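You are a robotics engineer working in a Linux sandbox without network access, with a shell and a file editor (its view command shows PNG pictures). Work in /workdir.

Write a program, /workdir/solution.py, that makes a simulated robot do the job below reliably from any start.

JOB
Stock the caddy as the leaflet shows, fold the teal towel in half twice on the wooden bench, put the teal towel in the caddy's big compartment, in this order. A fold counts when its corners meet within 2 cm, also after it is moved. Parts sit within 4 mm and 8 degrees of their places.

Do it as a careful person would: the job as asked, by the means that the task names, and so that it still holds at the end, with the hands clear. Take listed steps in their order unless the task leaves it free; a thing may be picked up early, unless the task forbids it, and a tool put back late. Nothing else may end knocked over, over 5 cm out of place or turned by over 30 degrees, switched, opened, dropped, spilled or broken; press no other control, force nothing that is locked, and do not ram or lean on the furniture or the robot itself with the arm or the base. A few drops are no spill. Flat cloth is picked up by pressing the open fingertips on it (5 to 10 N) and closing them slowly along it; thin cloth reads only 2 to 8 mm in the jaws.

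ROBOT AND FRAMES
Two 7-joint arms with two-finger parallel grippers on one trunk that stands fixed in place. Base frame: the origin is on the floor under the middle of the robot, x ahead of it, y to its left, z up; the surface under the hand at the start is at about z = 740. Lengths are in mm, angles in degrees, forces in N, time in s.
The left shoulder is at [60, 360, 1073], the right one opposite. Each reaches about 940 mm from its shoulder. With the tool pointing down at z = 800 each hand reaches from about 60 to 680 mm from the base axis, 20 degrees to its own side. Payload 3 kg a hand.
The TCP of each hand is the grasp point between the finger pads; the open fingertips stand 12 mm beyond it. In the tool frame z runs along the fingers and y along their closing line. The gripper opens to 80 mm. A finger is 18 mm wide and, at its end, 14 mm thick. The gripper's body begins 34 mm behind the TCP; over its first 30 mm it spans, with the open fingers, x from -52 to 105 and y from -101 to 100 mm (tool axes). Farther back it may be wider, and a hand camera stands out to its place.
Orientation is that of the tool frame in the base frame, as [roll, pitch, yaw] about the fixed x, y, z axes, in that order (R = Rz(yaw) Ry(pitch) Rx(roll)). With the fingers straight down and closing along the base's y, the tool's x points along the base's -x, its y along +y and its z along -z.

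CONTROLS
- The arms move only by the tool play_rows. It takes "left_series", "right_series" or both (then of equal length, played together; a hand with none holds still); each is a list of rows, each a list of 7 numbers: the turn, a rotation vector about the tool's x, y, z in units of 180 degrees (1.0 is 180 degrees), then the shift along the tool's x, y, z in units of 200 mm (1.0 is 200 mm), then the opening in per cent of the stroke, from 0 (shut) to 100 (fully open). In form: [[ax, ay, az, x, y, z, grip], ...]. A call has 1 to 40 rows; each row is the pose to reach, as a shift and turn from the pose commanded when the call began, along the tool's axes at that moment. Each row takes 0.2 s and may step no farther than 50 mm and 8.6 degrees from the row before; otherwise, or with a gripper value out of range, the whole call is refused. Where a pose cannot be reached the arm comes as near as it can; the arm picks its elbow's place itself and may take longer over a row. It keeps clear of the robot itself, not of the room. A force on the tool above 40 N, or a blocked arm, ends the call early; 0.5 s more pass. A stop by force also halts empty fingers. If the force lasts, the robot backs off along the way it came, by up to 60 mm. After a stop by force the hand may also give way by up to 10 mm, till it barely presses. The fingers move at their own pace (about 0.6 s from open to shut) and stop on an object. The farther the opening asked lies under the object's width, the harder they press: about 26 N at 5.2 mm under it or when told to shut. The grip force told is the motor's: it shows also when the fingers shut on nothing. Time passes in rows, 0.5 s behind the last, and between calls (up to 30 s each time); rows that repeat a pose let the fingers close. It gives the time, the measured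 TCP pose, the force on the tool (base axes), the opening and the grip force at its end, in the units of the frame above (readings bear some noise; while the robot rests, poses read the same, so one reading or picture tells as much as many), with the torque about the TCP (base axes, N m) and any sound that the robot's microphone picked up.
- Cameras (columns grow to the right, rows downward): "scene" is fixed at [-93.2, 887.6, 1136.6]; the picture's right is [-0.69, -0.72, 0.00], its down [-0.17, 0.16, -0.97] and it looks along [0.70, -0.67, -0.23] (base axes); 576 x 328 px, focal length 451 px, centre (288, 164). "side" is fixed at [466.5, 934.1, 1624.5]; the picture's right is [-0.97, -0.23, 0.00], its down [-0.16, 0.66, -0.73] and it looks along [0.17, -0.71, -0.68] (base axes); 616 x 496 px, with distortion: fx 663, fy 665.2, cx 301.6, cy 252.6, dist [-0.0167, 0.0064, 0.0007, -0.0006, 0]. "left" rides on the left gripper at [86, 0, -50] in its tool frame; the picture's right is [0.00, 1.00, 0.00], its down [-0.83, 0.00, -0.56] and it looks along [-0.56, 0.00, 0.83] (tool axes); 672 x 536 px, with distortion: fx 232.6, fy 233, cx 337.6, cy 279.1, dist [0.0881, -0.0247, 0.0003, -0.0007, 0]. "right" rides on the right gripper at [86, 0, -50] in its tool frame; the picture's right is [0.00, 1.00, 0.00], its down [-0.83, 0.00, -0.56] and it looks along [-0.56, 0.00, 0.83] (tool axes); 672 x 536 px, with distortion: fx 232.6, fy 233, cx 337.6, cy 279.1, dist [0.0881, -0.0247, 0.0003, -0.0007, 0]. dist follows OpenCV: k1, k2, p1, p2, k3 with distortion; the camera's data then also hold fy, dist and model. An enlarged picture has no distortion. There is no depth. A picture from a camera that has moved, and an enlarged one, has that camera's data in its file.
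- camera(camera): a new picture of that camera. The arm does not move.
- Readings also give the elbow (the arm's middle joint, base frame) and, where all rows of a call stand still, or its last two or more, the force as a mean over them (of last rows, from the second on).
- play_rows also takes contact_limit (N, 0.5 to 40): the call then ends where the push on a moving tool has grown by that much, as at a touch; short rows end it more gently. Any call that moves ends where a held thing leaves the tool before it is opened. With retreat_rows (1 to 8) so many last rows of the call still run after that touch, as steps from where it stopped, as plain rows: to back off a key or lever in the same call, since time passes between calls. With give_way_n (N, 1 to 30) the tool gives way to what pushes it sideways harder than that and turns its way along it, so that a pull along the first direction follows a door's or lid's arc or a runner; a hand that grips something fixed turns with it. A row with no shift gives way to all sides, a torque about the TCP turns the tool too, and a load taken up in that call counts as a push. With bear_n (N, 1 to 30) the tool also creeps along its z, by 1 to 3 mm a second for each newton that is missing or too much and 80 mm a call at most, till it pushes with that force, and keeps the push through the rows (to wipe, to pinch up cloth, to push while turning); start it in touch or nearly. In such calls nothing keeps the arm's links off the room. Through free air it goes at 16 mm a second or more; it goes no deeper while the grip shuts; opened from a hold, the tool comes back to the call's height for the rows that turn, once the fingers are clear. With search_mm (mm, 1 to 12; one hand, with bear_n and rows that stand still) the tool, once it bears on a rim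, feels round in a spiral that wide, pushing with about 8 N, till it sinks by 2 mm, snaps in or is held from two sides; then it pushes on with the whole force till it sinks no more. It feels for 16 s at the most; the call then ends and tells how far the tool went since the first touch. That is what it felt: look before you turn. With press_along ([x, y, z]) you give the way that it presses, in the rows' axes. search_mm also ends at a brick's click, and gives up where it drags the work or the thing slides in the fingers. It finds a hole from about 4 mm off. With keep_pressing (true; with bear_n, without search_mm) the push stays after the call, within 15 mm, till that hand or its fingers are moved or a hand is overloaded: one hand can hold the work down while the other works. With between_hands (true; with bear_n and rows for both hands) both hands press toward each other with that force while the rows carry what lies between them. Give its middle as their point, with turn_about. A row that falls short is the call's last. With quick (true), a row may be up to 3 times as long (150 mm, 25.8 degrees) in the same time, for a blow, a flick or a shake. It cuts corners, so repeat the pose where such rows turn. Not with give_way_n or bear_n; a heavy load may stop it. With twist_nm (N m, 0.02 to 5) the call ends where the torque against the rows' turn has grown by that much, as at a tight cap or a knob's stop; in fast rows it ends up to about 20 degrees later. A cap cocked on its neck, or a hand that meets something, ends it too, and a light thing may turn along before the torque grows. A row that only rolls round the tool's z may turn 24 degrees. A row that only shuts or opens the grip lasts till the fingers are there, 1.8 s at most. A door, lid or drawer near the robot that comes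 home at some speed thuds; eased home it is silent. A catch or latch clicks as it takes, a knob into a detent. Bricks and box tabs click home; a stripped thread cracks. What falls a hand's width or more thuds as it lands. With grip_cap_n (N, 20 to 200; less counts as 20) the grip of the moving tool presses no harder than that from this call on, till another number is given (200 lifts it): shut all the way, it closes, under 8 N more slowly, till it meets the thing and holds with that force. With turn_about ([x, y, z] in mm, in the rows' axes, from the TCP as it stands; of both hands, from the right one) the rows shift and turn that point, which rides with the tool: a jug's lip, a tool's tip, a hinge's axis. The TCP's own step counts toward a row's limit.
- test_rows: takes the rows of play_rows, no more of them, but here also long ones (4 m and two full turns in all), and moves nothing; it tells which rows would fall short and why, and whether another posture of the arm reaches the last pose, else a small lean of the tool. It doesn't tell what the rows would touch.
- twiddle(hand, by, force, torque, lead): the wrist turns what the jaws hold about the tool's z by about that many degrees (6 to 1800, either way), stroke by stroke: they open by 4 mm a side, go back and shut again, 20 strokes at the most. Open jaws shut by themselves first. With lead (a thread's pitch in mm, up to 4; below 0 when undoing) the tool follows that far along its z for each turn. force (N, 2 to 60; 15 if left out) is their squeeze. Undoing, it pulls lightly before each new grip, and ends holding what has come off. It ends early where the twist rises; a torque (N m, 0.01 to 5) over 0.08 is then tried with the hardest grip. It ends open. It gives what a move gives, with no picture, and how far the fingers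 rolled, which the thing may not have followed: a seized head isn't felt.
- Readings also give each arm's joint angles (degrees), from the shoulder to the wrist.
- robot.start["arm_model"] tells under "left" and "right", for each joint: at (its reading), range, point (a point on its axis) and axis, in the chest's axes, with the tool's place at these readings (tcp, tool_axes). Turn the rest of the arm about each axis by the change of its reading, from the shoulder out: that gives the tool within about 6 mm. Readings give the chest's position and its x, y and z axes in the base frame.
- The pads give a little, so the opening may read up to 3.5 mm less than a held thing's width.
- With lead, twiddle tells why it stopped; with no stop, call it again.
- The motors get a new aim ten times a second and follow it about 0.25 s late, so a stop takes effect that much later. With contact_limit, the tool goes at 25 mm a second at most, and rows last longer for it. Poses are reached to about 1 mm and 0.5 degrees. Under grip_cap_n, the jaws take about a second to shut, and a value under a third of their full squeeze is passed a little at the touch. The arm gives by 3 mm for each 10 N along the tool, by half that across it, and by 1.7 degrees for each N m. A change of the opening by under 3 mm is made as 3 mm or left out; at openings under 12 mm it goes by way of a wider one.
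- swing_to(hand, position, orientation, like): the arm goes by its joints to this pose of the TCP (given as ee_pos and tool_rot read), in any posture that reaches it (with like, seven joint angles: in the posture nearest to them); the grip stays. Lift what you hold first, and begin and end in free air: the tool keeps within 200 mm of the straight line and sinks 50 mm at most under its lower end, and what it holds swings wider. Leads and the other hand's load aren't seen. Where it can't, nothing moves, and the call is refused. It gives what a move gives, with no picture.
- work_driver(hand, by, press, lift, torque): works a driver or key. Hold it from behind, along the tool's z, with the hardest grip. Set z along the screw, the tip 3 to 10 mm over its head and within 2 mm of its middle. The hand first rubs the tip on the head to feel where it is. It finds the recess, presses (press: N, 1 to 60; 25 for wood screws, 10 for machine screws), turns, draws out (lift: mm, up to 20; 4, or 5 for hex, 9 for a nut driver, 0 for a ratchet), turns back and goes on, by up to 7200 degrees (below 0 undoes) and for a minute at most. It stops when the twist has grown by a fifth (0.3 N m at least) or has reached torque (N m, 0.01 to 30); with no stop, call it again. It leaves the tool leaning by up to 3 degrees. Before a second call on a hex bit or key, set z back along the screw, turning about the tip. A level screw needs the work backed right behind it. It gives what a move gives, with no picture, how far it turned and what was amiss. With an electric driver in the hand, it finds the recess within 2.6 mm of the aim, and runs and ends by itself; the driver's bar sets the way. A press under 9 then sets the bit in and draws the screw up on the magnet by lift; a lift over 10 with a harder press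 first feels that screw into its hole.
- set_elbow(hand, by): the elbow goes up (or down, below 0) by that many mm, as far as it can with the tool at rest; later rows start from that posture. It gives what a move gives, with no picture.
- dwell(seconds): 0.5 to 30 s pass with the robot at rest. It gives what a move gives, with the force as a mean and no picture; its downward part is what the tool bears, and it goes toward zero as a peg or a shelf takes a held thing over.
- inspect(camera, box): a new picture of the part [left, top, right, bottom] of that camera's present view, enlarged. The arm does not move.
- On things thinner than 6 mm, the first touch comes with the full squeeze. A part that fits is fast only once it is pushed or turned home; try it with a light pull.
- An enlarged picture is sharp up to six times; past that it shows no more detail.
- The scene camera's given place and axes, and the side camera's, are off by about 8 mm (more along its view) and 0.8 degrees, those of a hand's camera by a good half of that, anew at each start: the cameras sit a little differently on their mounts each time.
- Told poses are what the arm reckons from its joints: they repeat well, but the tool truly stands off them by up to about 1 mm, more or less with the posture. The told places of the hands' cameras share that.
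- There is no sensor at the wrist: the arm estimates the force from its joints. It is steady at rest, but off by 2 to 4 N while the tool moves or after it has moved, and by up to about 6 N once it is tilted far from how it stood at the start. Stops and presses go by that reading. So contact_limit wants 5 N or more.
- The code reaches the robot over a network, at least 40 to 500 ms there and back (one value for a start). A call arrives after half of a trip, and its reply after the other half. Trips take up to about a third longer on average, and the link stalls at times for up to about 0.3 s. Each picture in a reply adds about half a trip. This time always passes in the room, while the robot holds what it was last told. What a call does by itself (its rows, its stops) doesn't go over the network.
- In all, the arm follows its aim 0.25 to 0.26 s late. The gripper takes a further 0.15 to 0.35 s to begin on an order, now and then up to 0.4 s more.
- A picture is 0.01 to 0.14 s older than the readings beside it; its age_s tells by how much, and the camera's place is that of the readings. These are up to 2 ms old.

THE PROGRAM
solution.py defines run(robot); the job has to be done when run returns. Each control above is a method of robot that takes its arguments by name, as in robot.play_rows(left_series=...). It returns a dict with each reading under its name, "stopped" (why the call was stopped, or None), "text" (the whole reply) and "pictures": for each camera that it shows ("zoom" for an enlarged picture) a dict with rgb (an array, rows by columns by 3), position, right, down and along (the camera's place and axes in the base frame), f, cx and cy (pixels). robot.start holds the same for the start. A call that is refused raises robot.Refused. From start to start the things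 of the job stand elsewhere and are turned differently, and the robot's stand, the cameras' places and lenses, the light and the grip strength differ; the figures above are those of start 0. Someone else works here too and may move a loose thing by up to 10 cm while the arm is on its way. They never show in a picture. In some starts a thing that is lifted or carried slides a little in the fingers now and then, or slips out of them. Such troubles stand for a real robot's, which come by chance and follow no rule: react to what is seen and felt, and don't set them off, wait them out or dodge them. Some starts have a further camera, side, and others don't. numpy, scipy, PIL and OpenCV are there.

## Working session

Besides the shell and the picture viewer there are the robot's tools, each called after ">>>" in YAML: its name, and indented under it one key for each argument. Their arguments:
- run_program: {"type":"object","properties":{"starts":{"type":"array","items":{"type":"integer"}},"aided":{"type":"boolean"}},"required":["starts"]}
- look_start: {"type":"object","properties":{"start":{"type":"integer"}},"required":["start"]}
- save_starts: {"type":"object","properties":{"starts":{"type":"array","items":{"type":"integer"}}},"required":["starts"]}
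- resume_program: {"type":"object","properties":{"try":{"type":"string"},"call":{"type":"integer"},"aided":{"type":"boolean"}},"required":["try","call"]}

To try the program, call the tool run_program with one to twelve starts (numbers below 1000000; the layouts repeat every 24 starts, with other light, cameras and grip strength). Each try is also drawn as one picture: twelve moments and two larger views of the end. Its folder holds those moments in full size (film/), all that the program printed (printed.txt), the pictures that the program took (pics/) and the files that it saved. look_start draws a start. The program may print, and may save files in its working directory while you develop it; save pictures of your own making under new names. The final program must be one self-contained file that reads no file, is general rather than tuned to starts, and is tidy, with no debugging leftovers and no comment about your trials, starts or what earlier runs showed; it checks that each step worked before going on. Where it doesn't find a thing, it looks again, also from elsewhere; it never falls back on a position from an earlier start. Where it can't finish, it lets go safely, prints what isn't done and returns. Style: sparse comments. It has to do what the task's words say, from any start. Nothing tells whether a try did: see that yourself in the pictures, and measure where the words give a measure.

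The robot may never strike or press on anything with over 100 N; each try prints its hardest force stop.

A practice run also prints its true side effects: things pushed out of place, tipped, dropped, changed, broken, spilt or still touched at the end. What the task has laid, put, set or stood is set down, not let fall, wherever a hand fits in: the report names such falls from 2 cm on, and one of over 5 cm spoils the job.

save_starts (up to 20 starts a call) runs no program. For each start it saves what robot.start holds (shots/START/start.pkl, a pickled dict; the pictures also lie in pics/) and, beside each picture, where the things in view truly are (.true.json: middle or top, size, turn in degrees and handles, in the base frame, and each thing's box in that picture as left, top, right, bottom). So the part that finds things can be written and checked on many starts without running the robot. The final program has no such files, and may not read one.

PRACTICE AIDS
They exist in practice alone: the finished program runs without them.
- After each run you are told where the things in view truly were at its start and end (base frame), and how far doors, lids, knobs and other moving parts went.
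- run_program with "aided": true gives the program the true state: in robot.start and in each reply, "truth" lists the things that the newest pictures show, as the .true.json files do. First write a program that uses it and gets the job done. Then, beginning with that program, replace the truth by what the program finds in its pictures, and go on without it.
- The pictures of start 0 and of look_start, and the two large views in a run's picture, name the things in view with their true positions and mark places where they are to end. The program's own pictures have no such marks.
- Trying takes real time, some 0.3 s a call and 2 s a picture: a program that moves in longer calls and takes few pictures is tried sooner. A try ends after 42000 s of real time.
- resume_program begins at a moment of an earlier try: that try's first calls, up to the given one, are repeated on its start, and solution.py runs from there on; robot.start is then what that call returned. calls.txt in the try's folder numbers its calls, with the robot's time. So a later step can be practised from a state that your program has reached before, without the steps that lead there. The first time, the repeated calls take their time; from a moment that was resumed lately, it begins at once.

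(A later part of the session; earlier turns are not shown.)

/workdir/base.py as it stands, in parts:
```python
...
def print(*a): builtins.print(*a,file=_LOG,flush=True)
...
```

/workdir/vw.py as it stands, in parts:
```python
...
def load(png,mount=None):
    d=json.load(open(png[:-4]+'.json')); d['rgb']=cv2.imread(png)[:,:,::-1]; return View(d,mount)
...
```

```bash
cd /workdir && cat src/a_core.py src/b_hands.py src/c_outline.py dev.py build.sh
```

```text
"""Stock the caddy as its leaflet shows, fold the teal towel twice and put it into the caddy."""
import cv2
import numpy as np
from scipy import ndimage
from scipy.optimize import least_squares
from scipy.spatial.transform import Rotation

LEFT, RIGHT = "left", "right"
SHOULDER = {LEFT: np.array([60.0, 360.0, 1073.0]), RIGHT: np.array([60.0, -360.0, 1073.0])}
BENCH_Z = 740.0
OPEN = 80.0
UP = np.array([0.0, 0.0, 1.0])
CAMERA_AT = np.array([86.0, 0.0, -50.0])


class Failed(Exception):
    pass


def note(*words):
    pass


# ---------------------------------------------------------------- geometry

def unit(v):
    v = np.asarray(v, float)
    return v / max(np.linalg.norm(v), 1e-9)


def dist(a, b):
    return float(np.linalg.norm(np.asarray(a, float) - b))


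def at(xy, z):
    return np.array([xy[0], xy[1], z], float)


def heading(v):
    return float(np.degrees(np.arctan2(v[1], v[0])))


def toward(angle):
    return np.array([np.cos(np.radians(angle)), np.sin(np.radians(angle))])


def leftward(v):
    return np.array([-v[1], v[0]])


def wrap(angle):
    return (angle + 180.0) % 360.0 - 180.0


def about(axis, angle):
    return Rotation.from_euler(axis, angle, degrees=True).as_matrix()


def turn_between(a, b):
    return float(np.degrees(Rotation.from_matrix(a.T @ b).magnitude()))


def tool(yaw, tilt=0.0):
    """Fingers down, camera on the side away from `yaw`; a tilt swings the fingers toward `yaw`."""
    return about("z", yaw) @ about("y", -tilt) @ np.diag([-1.0, 1.0, -1.0])


# ---------------------------------------------------------------- pictures

class View:
    """A picture with its camera. `mount` corrects the camera's place and turn, in its own axes."""

    def __init__(self, picture, mount=None):
        self.rgb = np.ascontiguousarray(picture["rgb"][:, :, :3])
        self.told_at = np.array(picture["position"], float)
        axes = np.array([picture["right"], picture["down"], picture["along"]], float).T
        self.told_axes = Rotation.from_matrix(axes).as_matrix()
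        self.f = np.array([picture["f"], picture.get("fy", picture["f"])], float)
        self.c = np.array([picture["cx"], picture["cy"]], float) - 0.5
        self.lens = np.array(picture.get("dist", np.zeros(5)), float)
        self.remount(np.zeros(6) if mount is None else mount)

    def remount(self, mount):
        self.eye = self.told_at + self.told_axes @ mount[:3]
        self.axes = self.told_axes @ Rotation.from_rotvec(mount[3:], degrees=True).as_matrix()

    def project(self, points):
        q = (np.asarray(points, float) - self.eye) @ self.axes
        depth = np.maximum(q[..., 2], 1e-3)
        x, y = q[..., 0] / depth, q[..., 1] / depth
        r2 = np.minimum(x * x + y * y, 4.0)
        k1, k2, p1, p2, k3 = self.lens
        gain = 1 + r2 * (k1 + r2 * (k2 + r2 * k3))
        u = x * gain + 2 * p1 * x * y + p2 * (r2 + 2 * x * x)
        v = y * gain + p1 * (r2 + 2 * y * y) + 2 * p2 * x * y
        return np.stack([u, v], -1) * self.f + self.c

    def rays(self, pixels):
        pixels = np.asarray(pixels, float)
        k = np.array([[self.f[0], 0, self.c[0]], [0, self.f[1], self.c[1]], [0, 0, 1]])
        xy = cv2.undistortPoints(pixels.reshape(-1, 1, 2), k, self.lens).reshape(-1, 2)
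        d = np.column_stack([xy, np.ones(len(xy))]) @ self.axes.T
        return (d / np.linalg.norm(d, axis=1, keepdims=True)).reshape(pixels.shape[:-1] + (3,))

    def on_level(self, pixels, z):
        d = self.rays(pixels)
        return self.eye + d * ((z - self.eye[2]) / np.minimum(d[..., 2], -1e-3))[..., None]

    def sample(self, image, points):
        uv = self.project(points).astype(np.float32)
        return cv2.remap(image, uv[..., 0], uv[..., 1], cv2.INTER_LINEAR, borderValue=0)


class Plan:
    """A grid on the bench: rows run along x, columns along y."""

    def __init__(self, low, high, pitch=1.0):
        self.low, self.pitch = np.array(low, float), pitch
        self.xy = np.stack(np.meshgrid(np.arange(low[0], high[0], pitch), np.arange(low[1], high[1], pitch),
                                       indexing="ij"), -1)

    def draw(self, view, image, z):
        return view.sample(image, np.dstack([self.xy, np.full(self.xy.shape[:2], z)]))

    def outline(self, mask):
        contours, _ = cv2.findContours(mask.astype(np.uint8), cv2.RETR_EXTERNAL, cv2.CHAIN_APPROX_NONE)
        if not contours:
            return None
        line = max(contours, key=cv2.contourArea)[:, 0, ::-1] * self.pitch + self.low
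        return line if cv2.contourArea(line.astype(np.float32), True) > 0 else line[::-1]


def tealness(rgb):
    """Above 0.5 where the picture shows the towel."""
    r, g, b = cv2.split(cv2.GaussianBlur(rgb.astype(np.float32), (0, 0), 0.7))
    green = (g - r) / (g + r + 12)
    blue = (b - g) / (b + g + 12)
    return np.clip(np.minimum(green / 0.24, np.minimum((0.17 - blue) / 0.12, (blue + 0.26) / 0.16)), 0, 1)


# ---------------------------------------------------------------- moving

class To:
    """A waypoint; what is left out stays as it was. The grip is the opening in mm."""

    def __init__(self, p=None, R=None, grip=None):
        self.p, self.R, self.grip = None if p is None else np.array(p, float), R, grip

    def after(self, last):
        return To(*(old if new is None else new for new, old in
                    ((self.p, last.p), (self.R, last.R), (self.grip, last.grip))))


def between(a, b, share):
    turn = Rotation.from_matrix(a.R.T @ b.R).as_rotvec() * share
    return To(a.p + (b.p - a.p) * share, a.R @ Rotation.from_rotvec(turn).as_matrix(), b.grip)


def wrist(hand, p, R):
    """Where the wrist stands when it is as near to the shoulder as this pose allows."""
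    axis = R[:, 2]
    flange = p - 207 * axis
    back = SHOULDER[hand] - flange
    return flange + 88 * unit(back - axis * (back @ axis))


def slack(hand, p, R):
    """How much farther the arm could stretch."""
    return 712 - dist(wrist(hand, np.asarray(p, float), R), SHOULDER[hand])


def leaning(hand, p, R, most=30):
    """R, leant away from the shoulder as far as it takes to reach p."""
    out = heading(p[:2] - SHOULDER[hand][:2])
    for lean in range(0, most + 1, 3):
        leant = about("z", out) @ about("y", -lean) @ about("z", -out) @ R
        if slack(hand, p, leant) > 8:
            break
    return leant


class Hands:
    def __init__(self, robot):
        self.robot = robot
        self.read = robot.start if "t" in robot.start else robot.dwell(seconds=0.5)
        self.grip = {h: min(self.width(h), OPEN) if self.width(h) > 12 else 0.0 for h in SHOULDER}
        self.sunk = {h: np.zeros(3) for h in SHOULDER}
        self.mount = {h: np.zeros(6) for h in SHOULDER}

    def p(self, hand):
        return np.array(self.read[hand + "_ee_pos"], float)

    def R(self, hand):
        return about("xyz", self.read[hand + "_tool_rot"])

    def width(self, hand):
        return float(self.read[hand + "_width"])

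    def now(self, hand):
        return To(self.p(hand) + self.sunk[hand], self.R(hand), self.grip[hand])

    def look(self, hand):
        return View(self.robot.camera(camera=hand)["pictures"][hand], self.mount[hand])

    def steps(self, paths, step, turn):
        last = {h: self.now(h) for h in paths}
        steps = {h: [] for h in paths}
        for k in range(max(map(len, paths.values()))):
            aim = {h: (path[k] if k < len(path) else To()).after(last[h]) for h, path in paths.items()}
            n = max(max(dist(aim[h].p, last[h].p) / step, turn_between(aim[h].R, last[h].R) / turn) for h in paths)
            n = max(int(np.ceil(n)), 1)
            for h in paths:
                steps[h] += [between(last[h], aim[h], i / n) for i in range(1, n + 1)]
            last = aim
        return steps

    def rows(self, hand, steps):
        now = self.now(hand)
        return [[float(v) for v in (*Rotation.from_matrix(now.R.T @ s.R).as_rotvec() / np.pi,
                                    *now.R.T @ (s.p - now.p) / 200, s.grip * 100 / OPEN)] for s in steps]

    def move(self, paths, step=42.0, turn=7.5, **options):
        """Plays the hands' waypoints side by side; returns why the move was stopped, or None."""
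        steps = self.steps(paths, step, turn)
        total = len(next(iter(steps.values())))
        for first in range(0, total, 38):
            part = {h: s[first:first + 38] for h, s in steps.items()}
            series = {h + "_series": self.rows(h, s) for h, s in part.items()}
            self.read = self.robot.play_rows(**series, **options)
            for h, s in part.items():
                self.grip[h] = s[-1].grip
                way = self.R(h) @ options.get("press_along", UP)
                self.sunk[h] = way * 0.33 * options.get("bear_n", 0)
            if self.read["stopped"]:
                note("stopped", self.read["stopped"])
                return self.read["stopped"]
        for h, s in steps.items():
            if not options and dist(self.p(h), s[-1].p) > 8:
                note("short", h, s[-1].p, self.p(h), self.read[h + "_joint angles"])
                return "out of reach"
        return None

    def go(self, hand, *path, **options):
        return self.move({hand: list(path)}, **options)

    def rise(self, hand, z, **options):
        if self.p(hand)[2] < z:
            return self.go(hand, To(at(self.p(hand), z)), **options)

    def set_grip(self, hand, grip):
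        self.go(hand, *[To(grip=grip)] * 3)
        return self.width(hand)

    def pinch(self, hand, xy, R, opening=70.0, level=BENCH_Z):
        """Presses the open fingertips on cloth and closes them slowly; returns the width held."""
        self.go(hand, To(at(xy, level + 60), R, opening))
        self.go(hand, To(at(xy, level + 17)), step=22)
        closing = [To(grip=g) for g in [opening, *np.linspace(opening, 0, 9)]]
        self.go(hand, *closing, bear_n=7, press_along=[float(v) for v in -R[2]])
        note("pinch", hand, xy, self.p(hand)[2], self.width(hand))
        return self.width(hand)


# ---------------------------------------------------------------- the towel's outline

def resample(line, step=2.0):
    closed = np.vstack([line, line[:1]])
    closed = ndimage.gaussian_filter1d(closed[:-1].astype(float), 1.5, axis=0, mode="wrap")
    closed = np.vstack([closed, closed[:1]])
    s = np.r_[0, np.cumsum(np.linalg.norm(np.diff(closed, axis=0), axis=1))]
    t = np.arange(0, s[-1], step)
    return np.column_stack([np.interp(t, s, closed[:, 0]), np.interp(t, s, closed[:, 1])])


def fit_line(points):
    middle = points.mean(0)
    way = np.linalg.svd(points - middle, full_matrices=False)[2][0]
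    way = way if way @ (points[-1] - points[0]) > 0 else -way
    return middle, way, float(np.abs((points - middle) @ leftward(way)).max())


def crossing(p, u, q, v):
    return p + u * ((q - p) @ leftward(v)) / (u @ leftward(v))


class Outline:
    """The towel's outline on the bench, counterclockwise, a point every 2 mm."""

    def __init__(self, line):
        self.points = resample(line)
        self.area = float(cv2.contourArea(self.points.astype(np.float32)))
        m = cv2.moments(self.points.astype(np.float32))
        self.middle = np.array([m["m10"], m["m01"]]) / max(m["m00"], 1e-6)

    def run(self, index, start, end):
        """The points from `start` to `end` mm along the outline, counted from a point."""
        steps = np.arange(start // 2, end // 2, 1 if end > start else -1).astype(int)
        return self.points[(index + steps) % len(self.points)]

    def depth(self, p):
        return cv2.pointPolygonTest(self.points.astype(np.float32), (float(p[0]), float(p[1])), True)

    def straight(self, index, side):
        """How far an edge runs on from a corner without a kink."""
        length = 40
        while length < 320:
            if fit_line(self.run(index, side * 6, side * (length + 10)))[2] > 3 + 0.035 * length:
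                break
            if fit_line(self.run(index, side * (length - 30), side * (length + 10)))[2] > 3.5:
                break
            length += 6
        return length

    def corners(self):
        """Sharp corners between straight edges, the likeliest true corner first."""
        p = self.points
        ahead, behind = np.roll(p, -9, 0) - p, p - np.roll(p, 9, 0)
        bend = np.degrees(np.arctan2(behind[:, 0] * ahead[:, 1] - behind[:, 1] * ahead[:, 0], (ahead * behind).sum(1)))
        found = []
        for i in np.flatnonzero((bend > 50) & (bend == ndimage.maximum_filter1d(bend, 17, mode="wrap"))):
            (pa, ua, ra), (pb, ub, rb) = fit_line(self.run(i, 6, 36)), fit_line(self.run(i, -6, -36))
            angle = np.degrees(np.arccos(np.clip(ua @ ub, -1, 1)))
            if not 35 < angle < 135:
                continue
            tip = crossing(pa, ua, pb, ub)
            edges = {side: self.straight(i, side) for side in (1, -1)}
            doubt = abs(angle - 85) / 15 + dist(tip, p[i]) / 3 + (ra + rb) / 2
            score = (min(max(edges.values()), 120) + min(min(edges.values()), 120)) / 50 - doubt
            found.append(dict(index=i, tip=tip, inward=unit(ua + ub), angle=angle, edges=edges, score=score))
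        return sorted(found, key=lambda c: -c["score"])

    def edge_at(self, index, along):
        """The edge's point `along` mm from a point, and the way into the cloth there."""
        middle, way, _ = fit_line(self.run(index, along - 34, along + 34))
        return middle, leftward(way)


def towel_outline(view, plan):
    mask = plan.draw(view, tealness(view.rgb), BENCH_Z + 2) > 0.4
    line = plan.outline(cv2.morphologyEx(mask.astype(np.uint8), cv2.MORPH_OPEN, np.ones((3, 3), np.uint8)))
    if line is None or cv2.contourArea(line.astype(np.float32)) < 4000:
        return None
    return Outline(line)


# ---------------------------------------------------------------- DEV ONLY
import time as _time
_LOG = open("log.txt", "w")
def _fmt(w):
    if isinstance(w, (np.ndarray, list, tuple)):
        try:
            a = np.array(w, float)
            return str(np.round(a, 1 if np.abs(a).max() < 100 else 0).tolist()).replace(".0,", ",").replace(".0]", "]").replace(" ", "")
        except Exception:
            return str(w)
    return "%.1f" % w if isinstance(w, (float, np.floating)) else str(w)
class Spy:
    me = None
    def __init__(s, robot):
        s._r = robot; s.start = robot.start; s.Refused = robot.Refused; s.n = 0; s.t = robot.start.get("t", 0)
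        s.truth = {t["name"]: t for t in robot.start.get("truth", [])}; Spy.me = s
    def __getattr__(s, k):
        f = getattr(s._r, k)
        def call(**kw):
            r = f(**kw); s.n += 1; s.t = r.get("t", s.t)
            if k in ("camera", "inspect"):
                for t in r.get("truth", []):
                    s.truth[t["name"]] = t
                    if t["name"] == "teal towel" and DEV_TOWEL:
                        note("  TRUTH", kw["camera"], t["own_corners"], "top", t["top_z"], "open", str(t["lies_open"]))
            return r
        return call
DEV_TOWEL = True
def note(*words):
    s = Spy.me
    print("%3d %5.1f" % (s.n, s.t) if s else "", *map(_fmt, words), file=_LOG, flush=True)
#!/bin/bash
# build.sh [probe.py] : src + dev + probe -> solution.py ; build.sh final : src only
if [ "$1" = final ]; then cat src/*.py > solution.py; else cat src/*.py dev.py $1 > solution.py; fi
python3 -m py_compile solution.py
```

```bash
cd /workdir && cat lq1.py q3.py lq2.py lq3.py q6.py q_flat.py
```

```text
def meet(rays):
    """The point nearest to all (eye, direction) rays, and its mean distance from them."""
    flat = [np.eye(3) - np.outer(d, d) for _, d in rays]
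    p = np.linalg.solve(sum(flat), sum(m @ e for m, (e, _) in zip(flat, rays)))
    return p, float(np.mean([np.linalg.norm(m @ (p - e)) for m, (e, _) in zip(flat, rays)]))

def hanging_tip(views, hold):
    tips, bodies = [], []
    for view in views:
        mask = (tealness(view.rgb) > 0.4).astype(np.uint8)
        count, labels = cv2.connectedComponents(mask)
        plumb = np.round(view.project(hold - np.outer(np.arange(60, 260, 5), UP))).astype(int)
        near = cv2.dilate(cv2.polylines(np.zeros_like(mask), [plumb], False, 1), np.ones((21, 21), np.uint8))
        votes = np.bincount(labels[near > 0], minlength=count)[1:]
        if not votes.any():
            return None
        pixels = np.argwhere(labels == votes.argmax() + 1)[:, ::-1]
        rays = view.rays(pixels)
        facing = at(unit((hold - view.eye)[:2]), 0)
        points = view.eye + rays * (((hold - view.eye) @ facing) / (rays @ facing))[:, None]
        low = points[:, 2].min()
        tips.append((view.eye, unit(rays[points[:, 2] < low + 2.5].mean(0))))
        bodies.append((view.eye, unit(rays[np.abs(points[:, 2] - low - 35) < 5].mean(0))))
    tip, miss = meet(tips)
    note("tip", tip, miss, "body", meet(bodies)[0])
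    return tip, unit(meet(bodies)[0] - tip)

def top_view(h, xy, z=980):
    p = at(xy, z)
    h.rise(RIGHT, 850)
    h.go(RIGHT, To(p, leaning(RIGHT, p, tool(0, -25)), OPEN))
    return h.look(RIGHT)

def to_lay(h, c0):
    x0, y0 = c0
    plan = Plan(c0 - 40, c0 + [450, 470])
    o = towel_outline(top_view(h, c0 + [160, 190]), plan)
    c = o.corners()[0]
    side = 1
    p, inward = o.edge_at(c["index"], side * 60)
    note("corner", c["tip"], c["edges"], "side", side, "p", p, heading(inward))
    for depth, opening in ((16, 64), (24, 76)):
        xy = p + inward * depth
        if h.pinch(RIGHT, xy, leaning(RIGHT, at(xy, 755), tool(heading(inward))), opening) > 0.8:
            break
        h.go(RIGHT, To(at(xy, 800), grip=70))
    N = at(c0 + [130, 230], 1270)
    h.go(RIGHT, To(at(xy, 800)), To(at(o.middle, 1020), tool(30)), To(N, tool(130)))
    RL = tool(-50, 75); w = RL[:, 2]
    for attempt in range(2):
        views = []
        for sideways in (70, -70):
            h.go(LEFT, To(at(N, 1010) - w * 220 + RL[:, 1] * sideways, RL, OPEN))
            views.append(h.look(LEFT))
        tip, up = hanging_tip(views, h.p(RIGHT))
        flare = (tip - h.p(RIGHT))[:2]
        off = wrap(130 - heading(flare))
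        note("flare", flare, off)
        if attempt or abs(off) < 45 or np.linalg.norm(flare) < 25:
            break
        yaw = 130 + off
        yaw = yaw if yaw < 215 else (215 if yaw < 240 else yaw - 360)
        h.go(RIGHT, *[To(R=tool(130 + (yaw - 130) * k / 3)) for k in (1, 2, 3)])
    g = tip + up * 24
    h.go(LEFT, To(g - w * 90), To(g + w * 3), step=30)
    note("left holds", h.set_grip(LEFT, 0))
    span = dist(h.p(LEFT), h.p(RIGHT)); note("span", span)
    u = toward(-50); v = toward(40)
    C = at(c0 + [100, 335], 830)
    P = at(C[:2] + u * np.sqrt((span - 3) ** 2 - 65 ** 2), 765)
    start = (C + P) / 2 - at(v, 0) * 120; start[2] = 1020
    M0 = (h.p(LEFT) + h.p(RIGHT)) / 2; d0 = unit(h.p(RIGHT) - h.p(LEFT))
    turn = Rotation.align_vectors([at(u, 0)], [d0])[0].as_rotvec()
    ways = {LEFT: [], RIGHT: []}
    for k in (0.25, 0.5, 0.75, 1):
        d = Rotation.from_rotvec(turn * k).apply(d0) * (span / 2 - (10 if k < 1 else 2))
        m = M0 + (start - M0) * k
        ways[LEFT].append(To(m - d, tool(-50, 75 - 30 * k)))
        ways[RIGHT].append(To(m + d, tool(130)))
    h.move(ways, step=32)
    h.robot.camera(camera="side")
    C1, P1 = h.p(LEFT), h.p(RIGHT)
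    back = at(v, 0)
    h.move({LEFT: [To(at(C - back * 270, 990)), To(at(C - back * 250, 945)), To(at(C - back * 180, 935)), To(C, tool(-50, 35))],
            RIGHT: [To(at(P - back * 270, 960)), To(at(P - back * 250, 915)), To(at(P - back * 180, 905)), To(P, leaning(RIGHT, P, tool(130)))]}, step=28)
    h.set_grip(RIGHT, 70)
    h.rise(RIGHT, 860)
    h.go(RIGHT, To(at(c0 + [120, 100], 930), tool(60)), To(R=tool(0, -20), grip=OPEN))
    return h.look(RIGHT)

def to_mid(h, c0, view):
    x0, y0 = c0
    o = towel_outline(view, Plan(c0 - 40, c0 + [400, 330]))
    cs = [c for c in o.corners() if 170 < dist(c["tip"], h.p(LEFT)[:2]) < 300 and c["tip"][0] < x0 + 170]
    note("corners", [(c["tip"].round().tolist(), round(c["score"], 1), round(c["angle"])) for c in o.corners()])
    c = cs[0]
    for depth, opening in ((40, 68), (50, 80)):
        xy = c["tip"] + c["inward"] * depth
        if h.pinch(RIGHT, xy, tool(heading(c["inward"])), opening) > 0.8:
            break
        h.go(RIGHT, To(at(xy, 800), grip=70))
    yl = y0 + 310; span = 205
    h.move({LEFT: [To(at(h.p(LEFT), 880)), To([x0 + 50, yl, 1070], tool(-45, 50))],
            RIGHT: [To(at(xy, 830)), To([x0 + 50, yl - span, 1070], tool(45, -20))]}, step=32)
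    for k in range(4):
        h.go(RIGHT, To(h.p(RIGHT) - [0, 7, 0]), To(), To(), To())
        note("span", dist(h.p(LEFT), h.p(RIGHT)), "L", -h.read["left_ft_force"][1], "R", h.read["right_ft_force"][1], h.width(LEFT), h.width(RIGHT))
    h.robot.camera(camera="side")
    span = 218
    def both(*xz):
        h.move({LEFT: [To([x0 + x, yl, z], tool(-45, t)) for x, z, t, _ in xz],
                RIGHT: [To([x0 + x, yl - span, z], tool(0, t) @ tool(0).T @ tool(45)) for x, z, _, t in xz]}, step=26)
    both((-40, 1060, 50, -20), (-50, 930, 45, -25), (60, 915, 45, -25), (165, 895, 45, -25))
    view = h.look(RIGHT)
    return view, both, yl, span

def to_fold(h, c0, view, both, yl, span):
    cs = np.array(h.robot.truth["teal towel"]["own_corners"]); low = cs[np.argsort(cs[:, 2])[:2]]
    B, A = low[np.argsort(-low[:, 1])][:, :2]
    e = unit(A - B); f = leftward(e); note("B", B, "A", A, dist(A, B))
    L = B + 17 * e + 17 * f; R = L + span * e + 8 * f
    a = heading(f)
    h.move({LEFT: [To(at(L + f * 60, 835), tool(a - 45, 35)), To(at(L, 785), tool(a - 45, 25)), To(at(L, 764))],
            RIGHT: [To(at(R + f * 60, 835), tool(a + 45, -10)), To(at(R, 785), tool(a + 45)), To(at(R, 759))]}, step=20)
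    h.robot.camera(camera="side"); note("at", h.p(LEFT), h.p(RIGHT))
    h.go(RIGHT, *[To(grip=g) for g in np.linspace(15, 70, 6)], To())
    h.rise(RIGHT, 830)
    h.set_grip(LEFT, 50)
    h.go(LEFT, To(h.p(LEFT) + [-30, 30, 70]), To(h.p(LEFT) + [-120, 200, 250]))
    top_view(h, c0 + [110, 190], 930)
    cs = np.array(h.robot.truth["teal towel"]["own_corners"])[:, :2]
    note("GAPS", sorted(round(dist(cs[i], cs[i - 1])) for i in range(4)))

def run(robot):
    robot = Spy(robot); h = Hands(robot)
    b = robot.truth["wooden bench"]["top"]; c0 = np.array([b[0] - 405, b[1] - 615])
    to_fold(h, c0, *to_mid(h, c0, to_lay(h, c0)))

def slanted(azimuth, pitch, camera):
    """Fingers toward `azimuth`, `pitch` below level, one above the other; camera on their left (1) or right (-1)."""
    z = np.array([*toward(azimuth) * np.cos(np.radians(pitch)), -np.sin(np.radians(pitch))])
    x = at(toward(azimuth + 90 * camera), 0)
    return np.column_stack([x, np.cross(z, x), z])

def corners_true(h, cam=RIGHT):
    h.robot.camera(camera=cam)
    return np.array(h.robot.truth["teal towel"]["own_corners"])

def slide(h, hand, a, b, R, turn=0.0, opening=0.0, level=BENCH_Z):
    h.go(hand, To(at(a, level + 60), R, opening))
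    h.go(hand, To(at(a, level + 17)), step=22)
    down = [float(v) for v in -R[2]]
    h.go(hand, To(), To(), To(), bear_n=6, press_along=down)
    now = h.now(hand)
    h.go(hand, To(at(b, now.p[2]), about("z", turn) @ R), step=10, turn=4, bear_n=6, press_along=down)
    note("slid", h.p(hand), h.read[hand + "_ft_force"])
    h.rise(hand, level + 60)

def top_view(h, xy, z=980):
    p = at(xy, z)
    h.rise(RIGHT, 850)
    h.go(RIGHT, To(p, leaning(RIGHT, p, tool(0, -25)), OPEN))
    return h.look(RIGHT)

def gaps(cs):
    note("GAPS", sorted(round(dist(cs[i, :2], cs[j, :2])) for i in range(4) for j in range(i)))

def spread(h, xy, way, start=0.0, push=6):
    """Presses both fingertips on the cloth and opens them along `way`; the rear one stays where it is."""
    R = tool(wrap(2 * (heading(way) + 90)) / 2)
    h.go(RIGHT, To(at(xy, BENCH_Z + 60), R, start))
    h.go(RIGHT, To(at(xy, BENCH_Z + 20)), step=22)
    down = [float(v) for v in -R[2]]
    h.go(RIGHT, To(), To(), To(), To(), bear_n=push, press_along=down)
    p = h.now(RIGHT).p
    h.go(RIGHT, *[To(p + at(way, 0) * (g - start) / 2, grip=g) for g in np.linspace(start, OPEN, 9)], To(), To(), bear_n=push, press_along=down)
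    note("spread", h.p(RIGHT), h.width(RIGHT))
    h.rise(RIGHT, 810)

def swing(h, hand, p, R, like):
    h.read = h.robot.swing_to(hand=hand, position=[float(v) for v in p], orientation=Rotation.from_matrix(R).as_euler("xyz", True).tolist(), like=like)

def in_tool(h, hand):
    cs = np.array(h.robot.truth["teal towel"]["own_corners"]); c = cs[np.argmin(np.linalg.norm(cs - h.p(hand), axis=1))]
    note("corner in", hand, (c - h.p(hand)) @ h.R(hand), h.width(hand))

def hand_over(h, H, yaw=105):
    RR = tool(yaw, 35); RL = tool(yaw, -58)
    h.go(RIGHT, To(h.p(RIGHT) + [0, 0, 15]), To(H, RR), step=30)
    g = H + RR @ [-25, 0, -6]
    swing(h, LEFT, g - RL[:, 2] * 130 + [0, 0, 40], RL, [20, 40, 5, 100, 90, 40, 48])
    h.go(LEFT, To(g - RL[:, 2] * 90, RL, 70))
    h.look(LEFT)
    h.go(LEFT, To(g), step=20)
    note("left holds", h.set_grip(LEFT, 0))
    h.set_grip(RIGHT, 60)
    h.go(RIGHT, To(H - RR[:, 2] * 60))

def pair(p, a, span, tl, tr, drop=0, roll=0):
    p = np.array(p, float); Q = Rotation.from_rotvec(at(toward(a), 0) * roll, degrees=True).as_matrix()
    return To(p, tool(min(a, -75) + 180, -tl)), To(p + at(toward(a), 0) * span - [0, 0, drop], Q @ tool(a + 180, tr))

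def both(h, *pairs, **kw):
    return h.move({LEFT: [p[0] for p in pairs], RIGHT: [p[1] for p in pairs]}, **kw)

def held(hand, a, tip, lean=45):
    """The hand at its corner of an edge that runs toward `a`; tip 0: cloth straight down, 90: level, ahead."""
    R = tool(a + 180, -lean) if hand == LEFT else tool(a, -lean)
    return Rotation.from_rotvec(at(toward(a), 0) * tip, degrees=True).as_matrix() @ R

def edge(p, a, span, tip, lean=45):
    p = np.array(p, float)
    return To(p, held(LEFT, a, tip, lean)), To(p + at(toward(a), 0) * span, held(RIGHT, a, tip, lean))

def pat(h, xy, R, opening=0.0, push=7, then=None):
    h.go(RIGHT, To(at(xy, BENCH_Z + 70), R, opening))
    h.go(RIGHT, To(at(xy, BENCH_Z + 21)), step=12)
    down = [float(v) for v in -R[2]]
    h.go(RIGHT, To(), To(), To(), To(), bear_n=push, press_along=down)
    if then:
        h.go(RIGHT, *[To(grip=g) for g in np.linspace(opening, then, 6)], To(), bear_n=push, press_along=down)
    note("pat", h.p(RIGHT))
    h.rise(RIGHT, 810)

def regrip(h, lean=27):
    p = h.p(RIGHT); R = h.R(RIGHT); out = R[:, 0]
    h.go(RIGHT, To(p + [0, 0, 8]), To(grip=50), To(), To(), To(), To(p + [0, 0, 10] + out * 27, tool(heading(-out), lean)), To(), step=12)
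    h.set_grip(RIGHT, 0)
    h.look(RIGHT); in_tool(h, RIGHT)
def run(robot):
    robot = Spy(robot); h = Hands(robot)
    c0 = np.array([525., -415.]); x0, y0 = c0
    slide(h, RIGHT, np.array([604, -232.]), c0 + [185, 235], tool(0), turn=90, opening=76, level=744)
    o = towel_outline(top_view(h, c0 + [150, 200], 960), Plan(c0 - 40, c0 + [450, 400]))
    cs = sorted([c for c in o.corners()], key=lambda c: c["tip"][0])[:2]; L, R = sorted(cs, key=lambda c: -c["tip"][1])
    note(L["tip"], R["tip"]); w = dist(L["tip"], R["tip"])
    h.pinch(RIGHT, L["tip"] + 43 * L["inward"], tool(heading(-L["inward"]) % 360), 68, 744)
    h.look(RIGHT)
    hand_over(h, at(c0 + [30, 310], 795))
    o = towel_outline(top_view(h, c0 + [130, 150], 960), Plan(c0 - 60, c0 + [450, 400]))
    R = min(o.corners(), key=lambda c: dist(c["tip"], R["tip"])); note(R["tip"], heading(R["inward"]))
    h.pinch(RIGHT, R["tip"] + 43 * R["inward"], tool(heading(R["inward"])), 68, 744)
    regrip(h)
    yl = y0 + 310; s = w - 27
    def pr(p, a, tl, tr, drop=0, yaw=88):
        L, R = pair(p, a, s, tl, 0, drop); R.R = tool(a + 90 + yaw, tr); return L, R
    both(h, pr([x0 + 20, yl, 850], -80, 55, 15, 10), pr([x0 - 20, yl, 1060], -85, 52, 5), step=30)
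    note(h.read["left_ft_force"], h.read["right_ft_force"], h.width(LEFT), h.width(RIGHT)); h.look(LEFT)
    both(h, pr([x0 - 80, yl, 1060], -88, 52, 5), pr([x0 - 80, yl, 910], -90, 50, 5), pr([x0 + 30, yl, 910], -90, 50, 5), pr([x0 + 165, yl, 910], -90, 50, 5), step=30)
    h.look(LEFT)
    cs = np.array(robot.truth["teal towel"]["own_corners"]); A = cs[np.argsort(cs[:, 2])[:2], :2].mean(0)
    a = -90; u = toward(a); v = leftward(u)
    L = A - (w - 10) * u + 20 * v
    both(h, pr(at(L + 95 * v, 850), a, 48, 5), pr(at(L + 40 * v, 800), a, 47, 5), pr(at(L, 771), a, 45, 5, 4), step=20)
    h.look(LEFT); note(h.p(LEFT), h.p(RIGHT))
    h.move({k: [To(grip=26)] * 3 + [To(h.p(k) + at(-32 * v, 0)), To(h.p(k) + at(-40 * v, 60))] for k in SHOULDER}, step=20)
    h.go(LEFT, To([x0 - 10, y0 + 520, 1000]))
    top_view(h, c0 + [90, 230], 900); gaps(np.array(robot.truth["teal towel"]["own_corners"]))
def in_tool(h, hand):
    h.look(hand)
    cs = np.array(h.robot.truth["teal towel"]["own_corners"]); c = cs[np.argmin(np.linalg.norm(cs - h.p(hand), axis=1))]
    note("corner in", hand, (c - h.p(hand)) @ h.R(hand), h.width(hand))

def run(robot):
    robot = Spy(robot); h = Hands(robot)
    c0 = np.array([525., -415.]); x0, y0 = c0
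    in_tool(h, RIGHT)
    h.go(RIGHT, To(h.p(RIGHT) + [0, 0, 3]), To(grip=22), To(), To(), To())
    in_tool(h, RIGHT)
    h.go(RIGHT, To(h.p(RIGHT) + h.R(RIGHT)[:, 0] * 22), To(), step=12)
    in_tool(h, RIGHT)
    h.set_grip(RIGHT, 0)
    in_tool(h, RIGHT)
    yl = y0 + 320; s = 272
    def pr(p, a, tl, tr, drop=0):
        L, R = pair(p, a, s, tl, 0, drop); R.R = tool(a + 90, tr) @ tool(0).T @ tool(80); return L, R
    both(h, pr([x0 + 20, yl, 850], -70, 55, 0, 20), pr([x0 - 20, yl, 1060], -80, 55, -15), step=30)
    note(h.read["left_ft_force"], h.read["right_ft_force"], h.width(LEFT), h.width(RIGHT)); robot.camera(camera="side")
    both(h, pr([x0 - 80, yl, 1060], -85, 55, -15), pr([x0 - 80, yl, 830], -85, 50, -15), pr([x0, yl, 810], -85, 45, -10), pr([x0 + 150, yl, 768], -80, 42, -20, 8), step=30)
    h.move({k: [To(grip=26)] * 3 + [To(h.p(k) + [35, 5, 4]), To(h.p(k) + [40, 5, 60])] for k in SHOULDER}, step=20)
    h.go(LEFT, To([x0 - 10, y0 + 520, 1000]))
    top_view(h, c0 + [140, 170], 980)
    slide(h, RIGHT, c0 + [80, 180], c0 + [210, 180], tool(-70), turn=-10, opening=70)
    top_view(h, c0 + [170, 170], 980)
```

```bash
cd /workdir && cat q5.py sv.py vw.py tl.py ik.py last.sh; cat shots/0/pics/000_scene.true.json | python3 -c "
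import json,sys
d=json.load(sys.stdin)
print(type(d))
for t in (d if isinstance(d,list) else d.get('things',d)): print(t)
"
```

```text
def run(robot):
    robot = Spy(robot); h = Hands(robot)
    c0 = np.array([525., -415.]); x0, y0 = c0
    yl = y0 + 310; span = 218
    def both(*xz):
        h.move({LEFT: [To([x0 + x, yl, z], tool(-45, t)) for x, z, t, _ in xz],
                RIGHT: [To([x0 + x, yl - span, z], tool(0, t) @ tool(0).T @ tool(45)) for x, z, _, t in xz]}, step=26)
    both((-80, 1060, 50, -20), (-80, 930, 45, -25), (40, 915, 45, -25), (120, 880, 40, -15), (150, 810, 30, 0))
    h.move({s: [To(grip=60)] * 3 for s in SHOULDER})
    h.move({LEFT: [To(h.p(LEFT) + [-20, 20, 80]), To([x0 - 110, y0 + 480, 930], slanted(-65, 50, -1))], RIGHT: [To(h.p(RIGHT) + [0, 0, 80]), To(at(c0 + [110, 170], 930), tool(0, -25), OPEN)]})
    cs = corners_true(h); near = cs[np.argsort(cs[:, 0])[:2]]; B, A = near[np.argsort(-near[:, 1])][:, :2]
    slide(h, RIGHT, B + [55, -30], np.array([x0 - 40, y0 + 325]) + [55, -30], tool(0))
    top_view(h, c0 + [110, 170], 930); cs = corners_true(h); near = cs[np.argsort(cs[:, 0])[:2]]; B, A = near[np.argsort(-near[:, 1])][:, :2]
    slide(h, RIGHT, A + [55, 30], np.array([x0 - 40, max(A[1], B[1] - 285)]) + [55, 30], tool(0))
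    top_view(h, c0 + [110, 170], 930); cs = corners_true(h); near = cs[np.argsort(cs[:, 0])[:2]]; B, A = near[np.argsort(-near[:, 1])]
    ways = {}
    for hand, tip, s in ((LEFT, B, -1), (RIGHT, A, 1)):
        R = slanted(60 * s, 40, s); g = tip + [15, 17 * s, 4]; back = at(toward(60 * s), 0)
        ways[hand] = [To(g - back * 70 + [-20, 0, 90], R, 44), To(g - back * 55 - [0, 0, 2]), To(g - [0, 0, 2]), To(g + [0, 0, 4])]
    h.move({k: v[:1] for k, v in ways.items()}); h.move({k: v[1:] for k, v in ways.items()}, step=22)
    note(h.read["left_joint angles"], h.read["right_joint angles"])
    h.look(LEFT); h.look(RIGHT)
    h.move({s: [To(grip=0)] * 3 for s in SHOULDER}); note("held", h.width(LEFT), h.width(RIGHT))
    h.look(LEFT); h.look(RIGHT)
    def both(*xz, span=258):
        h.move({LEFT: [To([x0 + x, yl, z], slanted(-60, t, -1)) for x, z, t in xz],
                RIGHT: [To([x0 + x, yl - span, z], slanted(60, t, 1)) for x, z, t in xz]}, step=30)
    both((-10, 830, 45), (0, 1070, 50))
    note(h.read["left_joint angles"], h.read["right_joint angles"], h.read["left_ft_force"], h.read["right_ft_force"])
    h.robot.camera(camera="side")
    both((-70, 1060, 50), (-70, 930, 55), (40, 915, 55), (130, 900, 55))
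    h.look(LEFT); h.look(RIGHT); h.robot.camera(camera="side")
# sv.py n [cx cy r] : last n pictures of newest run(s); hand cameras as top-down views
exec(open('/workdir/vw.py').read())
import subprocess,os
n=int(sys.argv[1]); cols=int(sys.argv[2]); S=int(os.environ.get('S',400)); pat=os.environ.get('P','.')
from tl import truth
ims=[]
for d in (os.environ.get('D') or subprocess.getoutput('./last.sh')).split():
    s=int(d.split('start')[1])%24; b=truth(s)['wooden bench']['top']; c=(b[0]-405+150,b[1]-615+190)
    fs=[f for f in sorted(glob.glob(d+'/pics/*.png')) if '/000_' not in f and re.search(pat,os.path.basename(f))][-n:]
    for f in fs:
        v=load(f)
        if 'side' in f or 'scene' in f:
            u,w=v.project([c[0]-30,c[1],830]).astype(int); r=120; big=cv2.copyMakeBorder(v.rgb,r,r,r,r,0); u=np.clip(u,0,v.rgb.shape[1]); w=np.clip(w,0,v.rgb.shape[0])
            im=cv2.resize(big[w:w+2*r,u:u+2*r,::-1],(S,S),interpolation=cv2.INTER_CUBIC)
        elif v.axes[2,2]>-0.6 or v.eye[2]<900 or "left" in f or os.environ.get('RAW'): im=cv2.resize(v.rgb[:,68:604,::-1],(S,S),interpolation=cv2.INTER_AREA)
        else: im=cv2.resize(topdown(v,c,260,1.0)[0][::-1,::-1],(S,S),interpolation=cv2.INTER_AREA)
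        im=np.ascontiguousarray(im); cv2.putText(im,d.split('start')[1]+' '+os.path.basename(f)[:-4],(4,16),0,0.55,(0,0,255),2); ims.append(im)
    for k in range(n-len(fs)): ims.append(np.zeros((S,S,3),np.uint8))
grid(ims,cols)
import glob,json,re,sys
exec("".join(open(f).read() for f in sorted(glob.glob('/workdir/src/*.py'))))
def load(png,mount=None):
    d=json.load(open(png[:-4]+'.json')); d['rgb']=cv2.imread(png)[:,:,::-1]; return View(d,mount)
def grid(ims,cols,out='pics/a.jpg'):
    ims=list(ims)
    while len(ims)%cols: ims.append(np.zeros_like(ims[0]))
    cv2.imwrite(out,np.vstack([np.hstack(ims[i:i+cols]) for i in range(0,len(ims),cols)]),[cv2.IMWRITE_JPEG_QUALITY,90])
def topdown(v,c,r,pitch=1.0,z=742):
    pl=Plan(np.array(c[:2])-r,np.array(c[:2])+r,pitch); im=pl.draw(v,v.rgb,z)[:,:,::-1].copy()
    return im,(lambda p:tuple(int(round(x)) for x in ((np.array(p[:2])-pl.low)/pitch)[::-1]))
import json,glob,pickle,sys
import numpy as np
def truth(s):
    th={}
    for f in sorted(glob.glob(f'shots/{s}/pics/*.true.json')):
        for t in json.load(open(f))['things']:
            th.setdefault(t['name'],t)
    return th
if __name__=='__main__':
  for s in range(24):
    d=pickle.load(open(f'shots/{s}/start.pkl','rb'))
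    print('==',s,list(d['pictures']),d['left_ee_pos'],d['left_tool_rot'],d['right_ee_pos'],d['right_tool_rot'],d['chest position'], 'scene',d['pictures']['scene']['position'], d['pictures']['left']['rgb'].shape, d['pictures']['left']['f'])
    for n,t in sorted(truth(s).items()):
        print('   ',n,{k:v for k,v in t.items() if k not in('name','box','corners','foot_top_z')})
import pickle
exec(open('/workdir/vw.py').read())
_d=pickle.load(open('/workdir/shots/0/start.pkl','rb'))
class Arm:
    def __init__(s,hand):
        m=_d['arm_model'][hand]; s.at=np.array(m['at']); s.rng=np.array(m['range']); s.pt=np.array(m['point'])+[0,0,1073]; s.ax=np.array(m['axis']); s.ax/=np.linalg.norm(s.ax,axis=1)[:,None]
        s.tcp=np.array(m['tcp'])+[0,0,1073]; s.R0=Rotation.from_matrix(np.array(m['tool_axes']).T).as_matrix(); s.hand=hand
    def fk(s,q):
        R=np.eye(3); t=np.zeros(3); P=[];A=[]
        for i in range(7):
            p=R@s.pt[i]+t; a=R@s.ax[i]; P.append(p); A.append(a)
            Q=Rotation.from_rotvec(a*np.radians(q[i]-s.at[i])).as_matrix(); R=Q@R; t=Q@(t-p)+p
        return R@s.tcp+t,R@s.R0,np.array(P),np.array(A)
    def step(s,q,p,R,iters=30,null=0.0):
        q=q.copy(); mid=s.rng.mean(1); half=(s.rng[:,1]-s.rng[:,0])/2
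        for k in range(iters):
            p0,R0,P,A=s.fk(q); e=np.r_[(p-p0)/300,Rotation.from_matrix(R@R0.T).as_rotvec()]
            J=np.vstack([np.cross(A,p0-P).T/300,A.T]); u=(q-mid)/half
            W=np.diag(1/(1+50*np.abs(u)**12)); Ji=W@J.T@np.linalg.inv(J@W@J.T+1e-4*np.eye(6))
            dq=Ji@e
            if null and k<iters-5: dq+=(np.eye(7)-Ji@J)@(-null*u**7)
            dq*=min(1,0.3/max(np.abs(dq).max(),1e-9)); q=np.clip(q+np.degrees(dq),s.rng[:,0],s.rng[:,1])
            if not null and np.abs(e).max()<2e-4: break
        p0,R0,_,_=s.fk(q); return q,dist(p0,p)+3*turn_between(R0,R)
    def follow(s,q,ways,null=0.05):
        p0,R0,_,_=s.fk(q); a=To(p0,R0,0); worst=1e9; err=0
        for p,R in ways:
            b=To(p,R,0); n=int(max(dist(a.p,b.p)/60,turn_between(a.R,b.R)/12))+1
            for i in range(1,n+1):
                w=between(a,b,i/n); q,e=s.step(q,w.p,w.R,9,null); err=max(err,e); worst=min(worst,s.margin(q))
            a=b
        return q,worst,err
    def margin(s,q): return np.minimum(q-s.rng[:,0],s.rng[:,1]-q).min()
ARM={h:Arm(h) for h in SHOULDER}
def flat_tool(azimuth, pitch, camera):
    z = np.array([*toward(azimuth) * np.cos(np.radians(pitch)), -np.sin(np.radians(pitch))])
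    x = at(toward(azimuth + 90 * camera), 0)
    return np.column_stack([x, np.cross(z, x), z])
#!/bin/bash
# prints the folders of the newest run
n=$(ls runs | sed 's/_.*//' | sort -n | tail -1); ls -dv runs/${n}_*
<class 'dict'>
{'name': 'grey caddy', 'centre': [726.0, 94.0, 762.0], 'size': [290.0, 270.0, 45.0], 'yaw': -110.0, 'tilt': 0, 'foot_top_z': [740.0, 785.0], 'box': [224, 166, 365, 222]}
{'name': 'green brush', 'centre': [652.0, 425.0, 758.0], 'size': [21.0, 21.0, 154.0], 'yaw': -90.0, 'tilt': 90, 'foot_top_z': [748.0, 769.0], 'box': [177, 217, 223, 246]}
{'name': 'red brush', 'centre': [652.0, 385.0, 758.0], 'size': [21.0, 21.0, 154.0], 'yaw': -90.0, 'tilt': 90, 'foot_top_z': [748.0, 769.0], 'box': [193, 213, 239, 241]}
{'name': 'yellow brush', 'centre': [652.0, 345.0, 758.0], 'size': [21.0, 21.0, 154.0], 'yaw': -90.0, 'tilt': 90, 'foot_top_z': [748.0, 769.0], 'box': [208, 209, 255, 235]}
{'name': 'orange bottle', 'centre': [858.0, 419.0, 805.0], 'size': [36.0, 35.0, 122.0], 'yaw': -90.0, 'tilt': 0, 'foot_top_z': [744.0, 866.0], 'box': [144, 160, 161, 212]}
{'name': 'blue bottle', 'centre': [858.0, 351.0, 805.0], 'size': [36.0, 35.0, 122.0], 'yaw': -90.0, 'tilt': 0, 'foot_top_z': [744.0, 866.0], 'box': [171, 156, 187, 206]}
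{'name': 'purple jar', 'centre': [784.0, 349.0, 768.0], 'size': [44.0, 43.0, 48.0], 'yaw': -90.0, 'tilt': 0, 'foot_top_z': [744.0, 792.0], 'box': [186, 190, 205, 215]}
{'name': 'pink jar', 'centre': [784.0, 421.0, 768.0], 'size': [44.0, 43.0, 48.0], 'yaw': -90.0, 'tilt': 0, 'foot_top_z': [744.0, 792.0], 'box': [158, 196, 178, 222]}
{'name': 'teal towel', 'centre': [691.0, -304.0, 759.0], 'corners': [[599.0, -356.0, 761.0], [757.0, -372.0, 758.0], [751.0, -234.0, 745.0], [552.0, -250.0, 741.0]], 'top_z': 794.0, 'own_corners': [[695.0, -267.0, 742.0], [781.0, -342.0, 741.0], [719.0, -344.0, 783.0], [552.0, -250.0, 741.0]], 'lies_open': 0.34, 'box': [360, 155, 425, 189]}
{'name': 'wooden bench', 'top': [930.0, 150.0, 740.0], 'size': [1230.0, 810.0], 'yaw': -90.0}
{'name': "caddy's big compartment", 'top': [712.0, 136.0, 744.0], 'size': [214.0, 208.0], 'yaw': -110.0}
```

View /workdir/start0/pics/000_side.png

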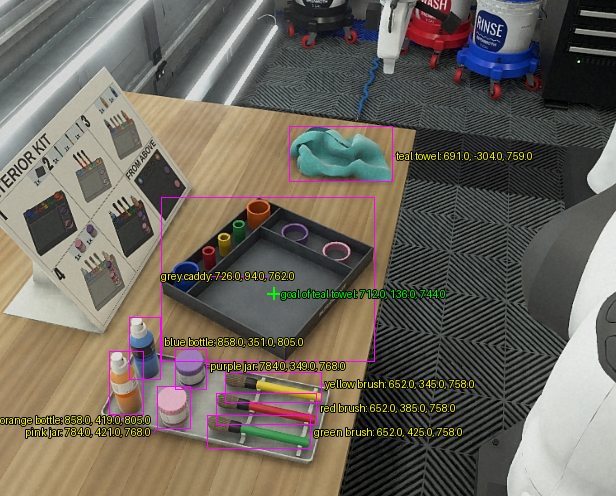

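```bash
cd /workdir && ls runs; ls runs/027_start20 runs/027_start20/pics | head -80; cat runs/027_start20/log.txt
```

```text
003_start0
004_start0
005_start0
005_start3
005_start5
005_start9
006_start0
006_start14
006_start20
006_start3
006_start5
006_start9
007_start0
007_start14
007_start18
007_start9
008_start0
008_start14
008_start18
008_start9
009_start0
009_start14
009_start18
009_start9
010_start0
010_start14
010_start18
010_start20
010_start5
010_start9
011_start0
012_start0
012_start14
012_start18
012_start20
012_start5
012_start9
013_start5
014_start20
015_start20
016_start20
017_start20
018_start20
019_start20
020_start20
021_start20
022_start20
023_start20
024_start20
025_start20
026_start20
027_start20
runs/027_start20:
calls.txt
film
film.png
log.txt
pics
printed.txt
solution.py

runs/027_start20/pics:
146_right.json
146_right.png
156_right.json
156_right.png
160_right.json
160_right.png
165_left.json
165_left.png
173_right.json
173_right.png
179_right.json
179_right.png
182_left.json
182_left.png
184_left.json
184_left.png
186_left.json
186_left.png
192_right.json
192_right.png
  4 220.5 slid [710,-180,754] [-2.9,-2.8,8.8]
  8 225.6   TRUTH right [[563,-254,741],[564,-247,749],[851,-242,745],[856,-251,741]] top 756.0 open 0.52
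  8 225.6 [557,-102] [562,-253]
 11 236.1 pinch right [589,-131] 754.6 2.7
 12 236.1   TRUTH right [[562,-227,741],[564,-218,750],[848,-236,745],[854,-245,741]] top 761.0 open 0.47
 16 241.8   TRUTH left [[492,-167,742],[498,-165,753],[775,-237,745],[778,-246,741]] top 807.0 open 0.45
 18 245.4 left holds 2.0
 23 253.2   TRUTH right [[491,-170,737],[496,-165,749],[776,-237,745],[778,-246,741]] top 809.0 open 0.46
 23 253.2 [488,-167] 29.4
 24 255.8 stopped stopped in row 6 (left hand): the force on the tool passed its limit at 40 N (the readings are from after the stop); the commanded pose is now the measured one
 25 257.4 short right [526,-146,761] [533,-150,772] [-120,-36,146,126,51,37,-35]
 26 260.1 pinch right [526,-146] 780.4 0.0
 29 265.6   TRUTH right [[489,-167,736],[492,-165,747],[773,-237,745],[775,-246,741]] top 800.0 open 0.48
 29 265.6 corner in right [31.9,4.2,33.1] 0.0
 30 270.4 short left [505,-105,1060] [513,-111,1063] [14,10,31,120,72,28,80]
 30 270.4 [-3.8,1.9,-0.8] [0.6,-0.1,-0.2] 2.0 0.0
 31 270.4   TRUTH left [[526,-46,928],[468,-96,940],[502,-166,750],[502,-82,734]] top 1060.0 open 0.15
 33 274.7   TRUTH left [[718,-80,773],[618,-91,799],[485,-195,708],[518,-18,669]] top 908.0 open 0.37
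 35 278.6   TRUTH left [[649,35,741],[484,-40,729],[516,-197,673],[524,-4,631]] top 775.0 open 0.26
 35 278.6 [522,35,772] [522,-89,767]
 40 287.2   TRUTH right [[384,-106,1],[465,63,6],[554,-12,2],[561,86,1]] top 40.0 open 0.36
 40 287.2 GAPS [98,99,116,187,194,261]
```

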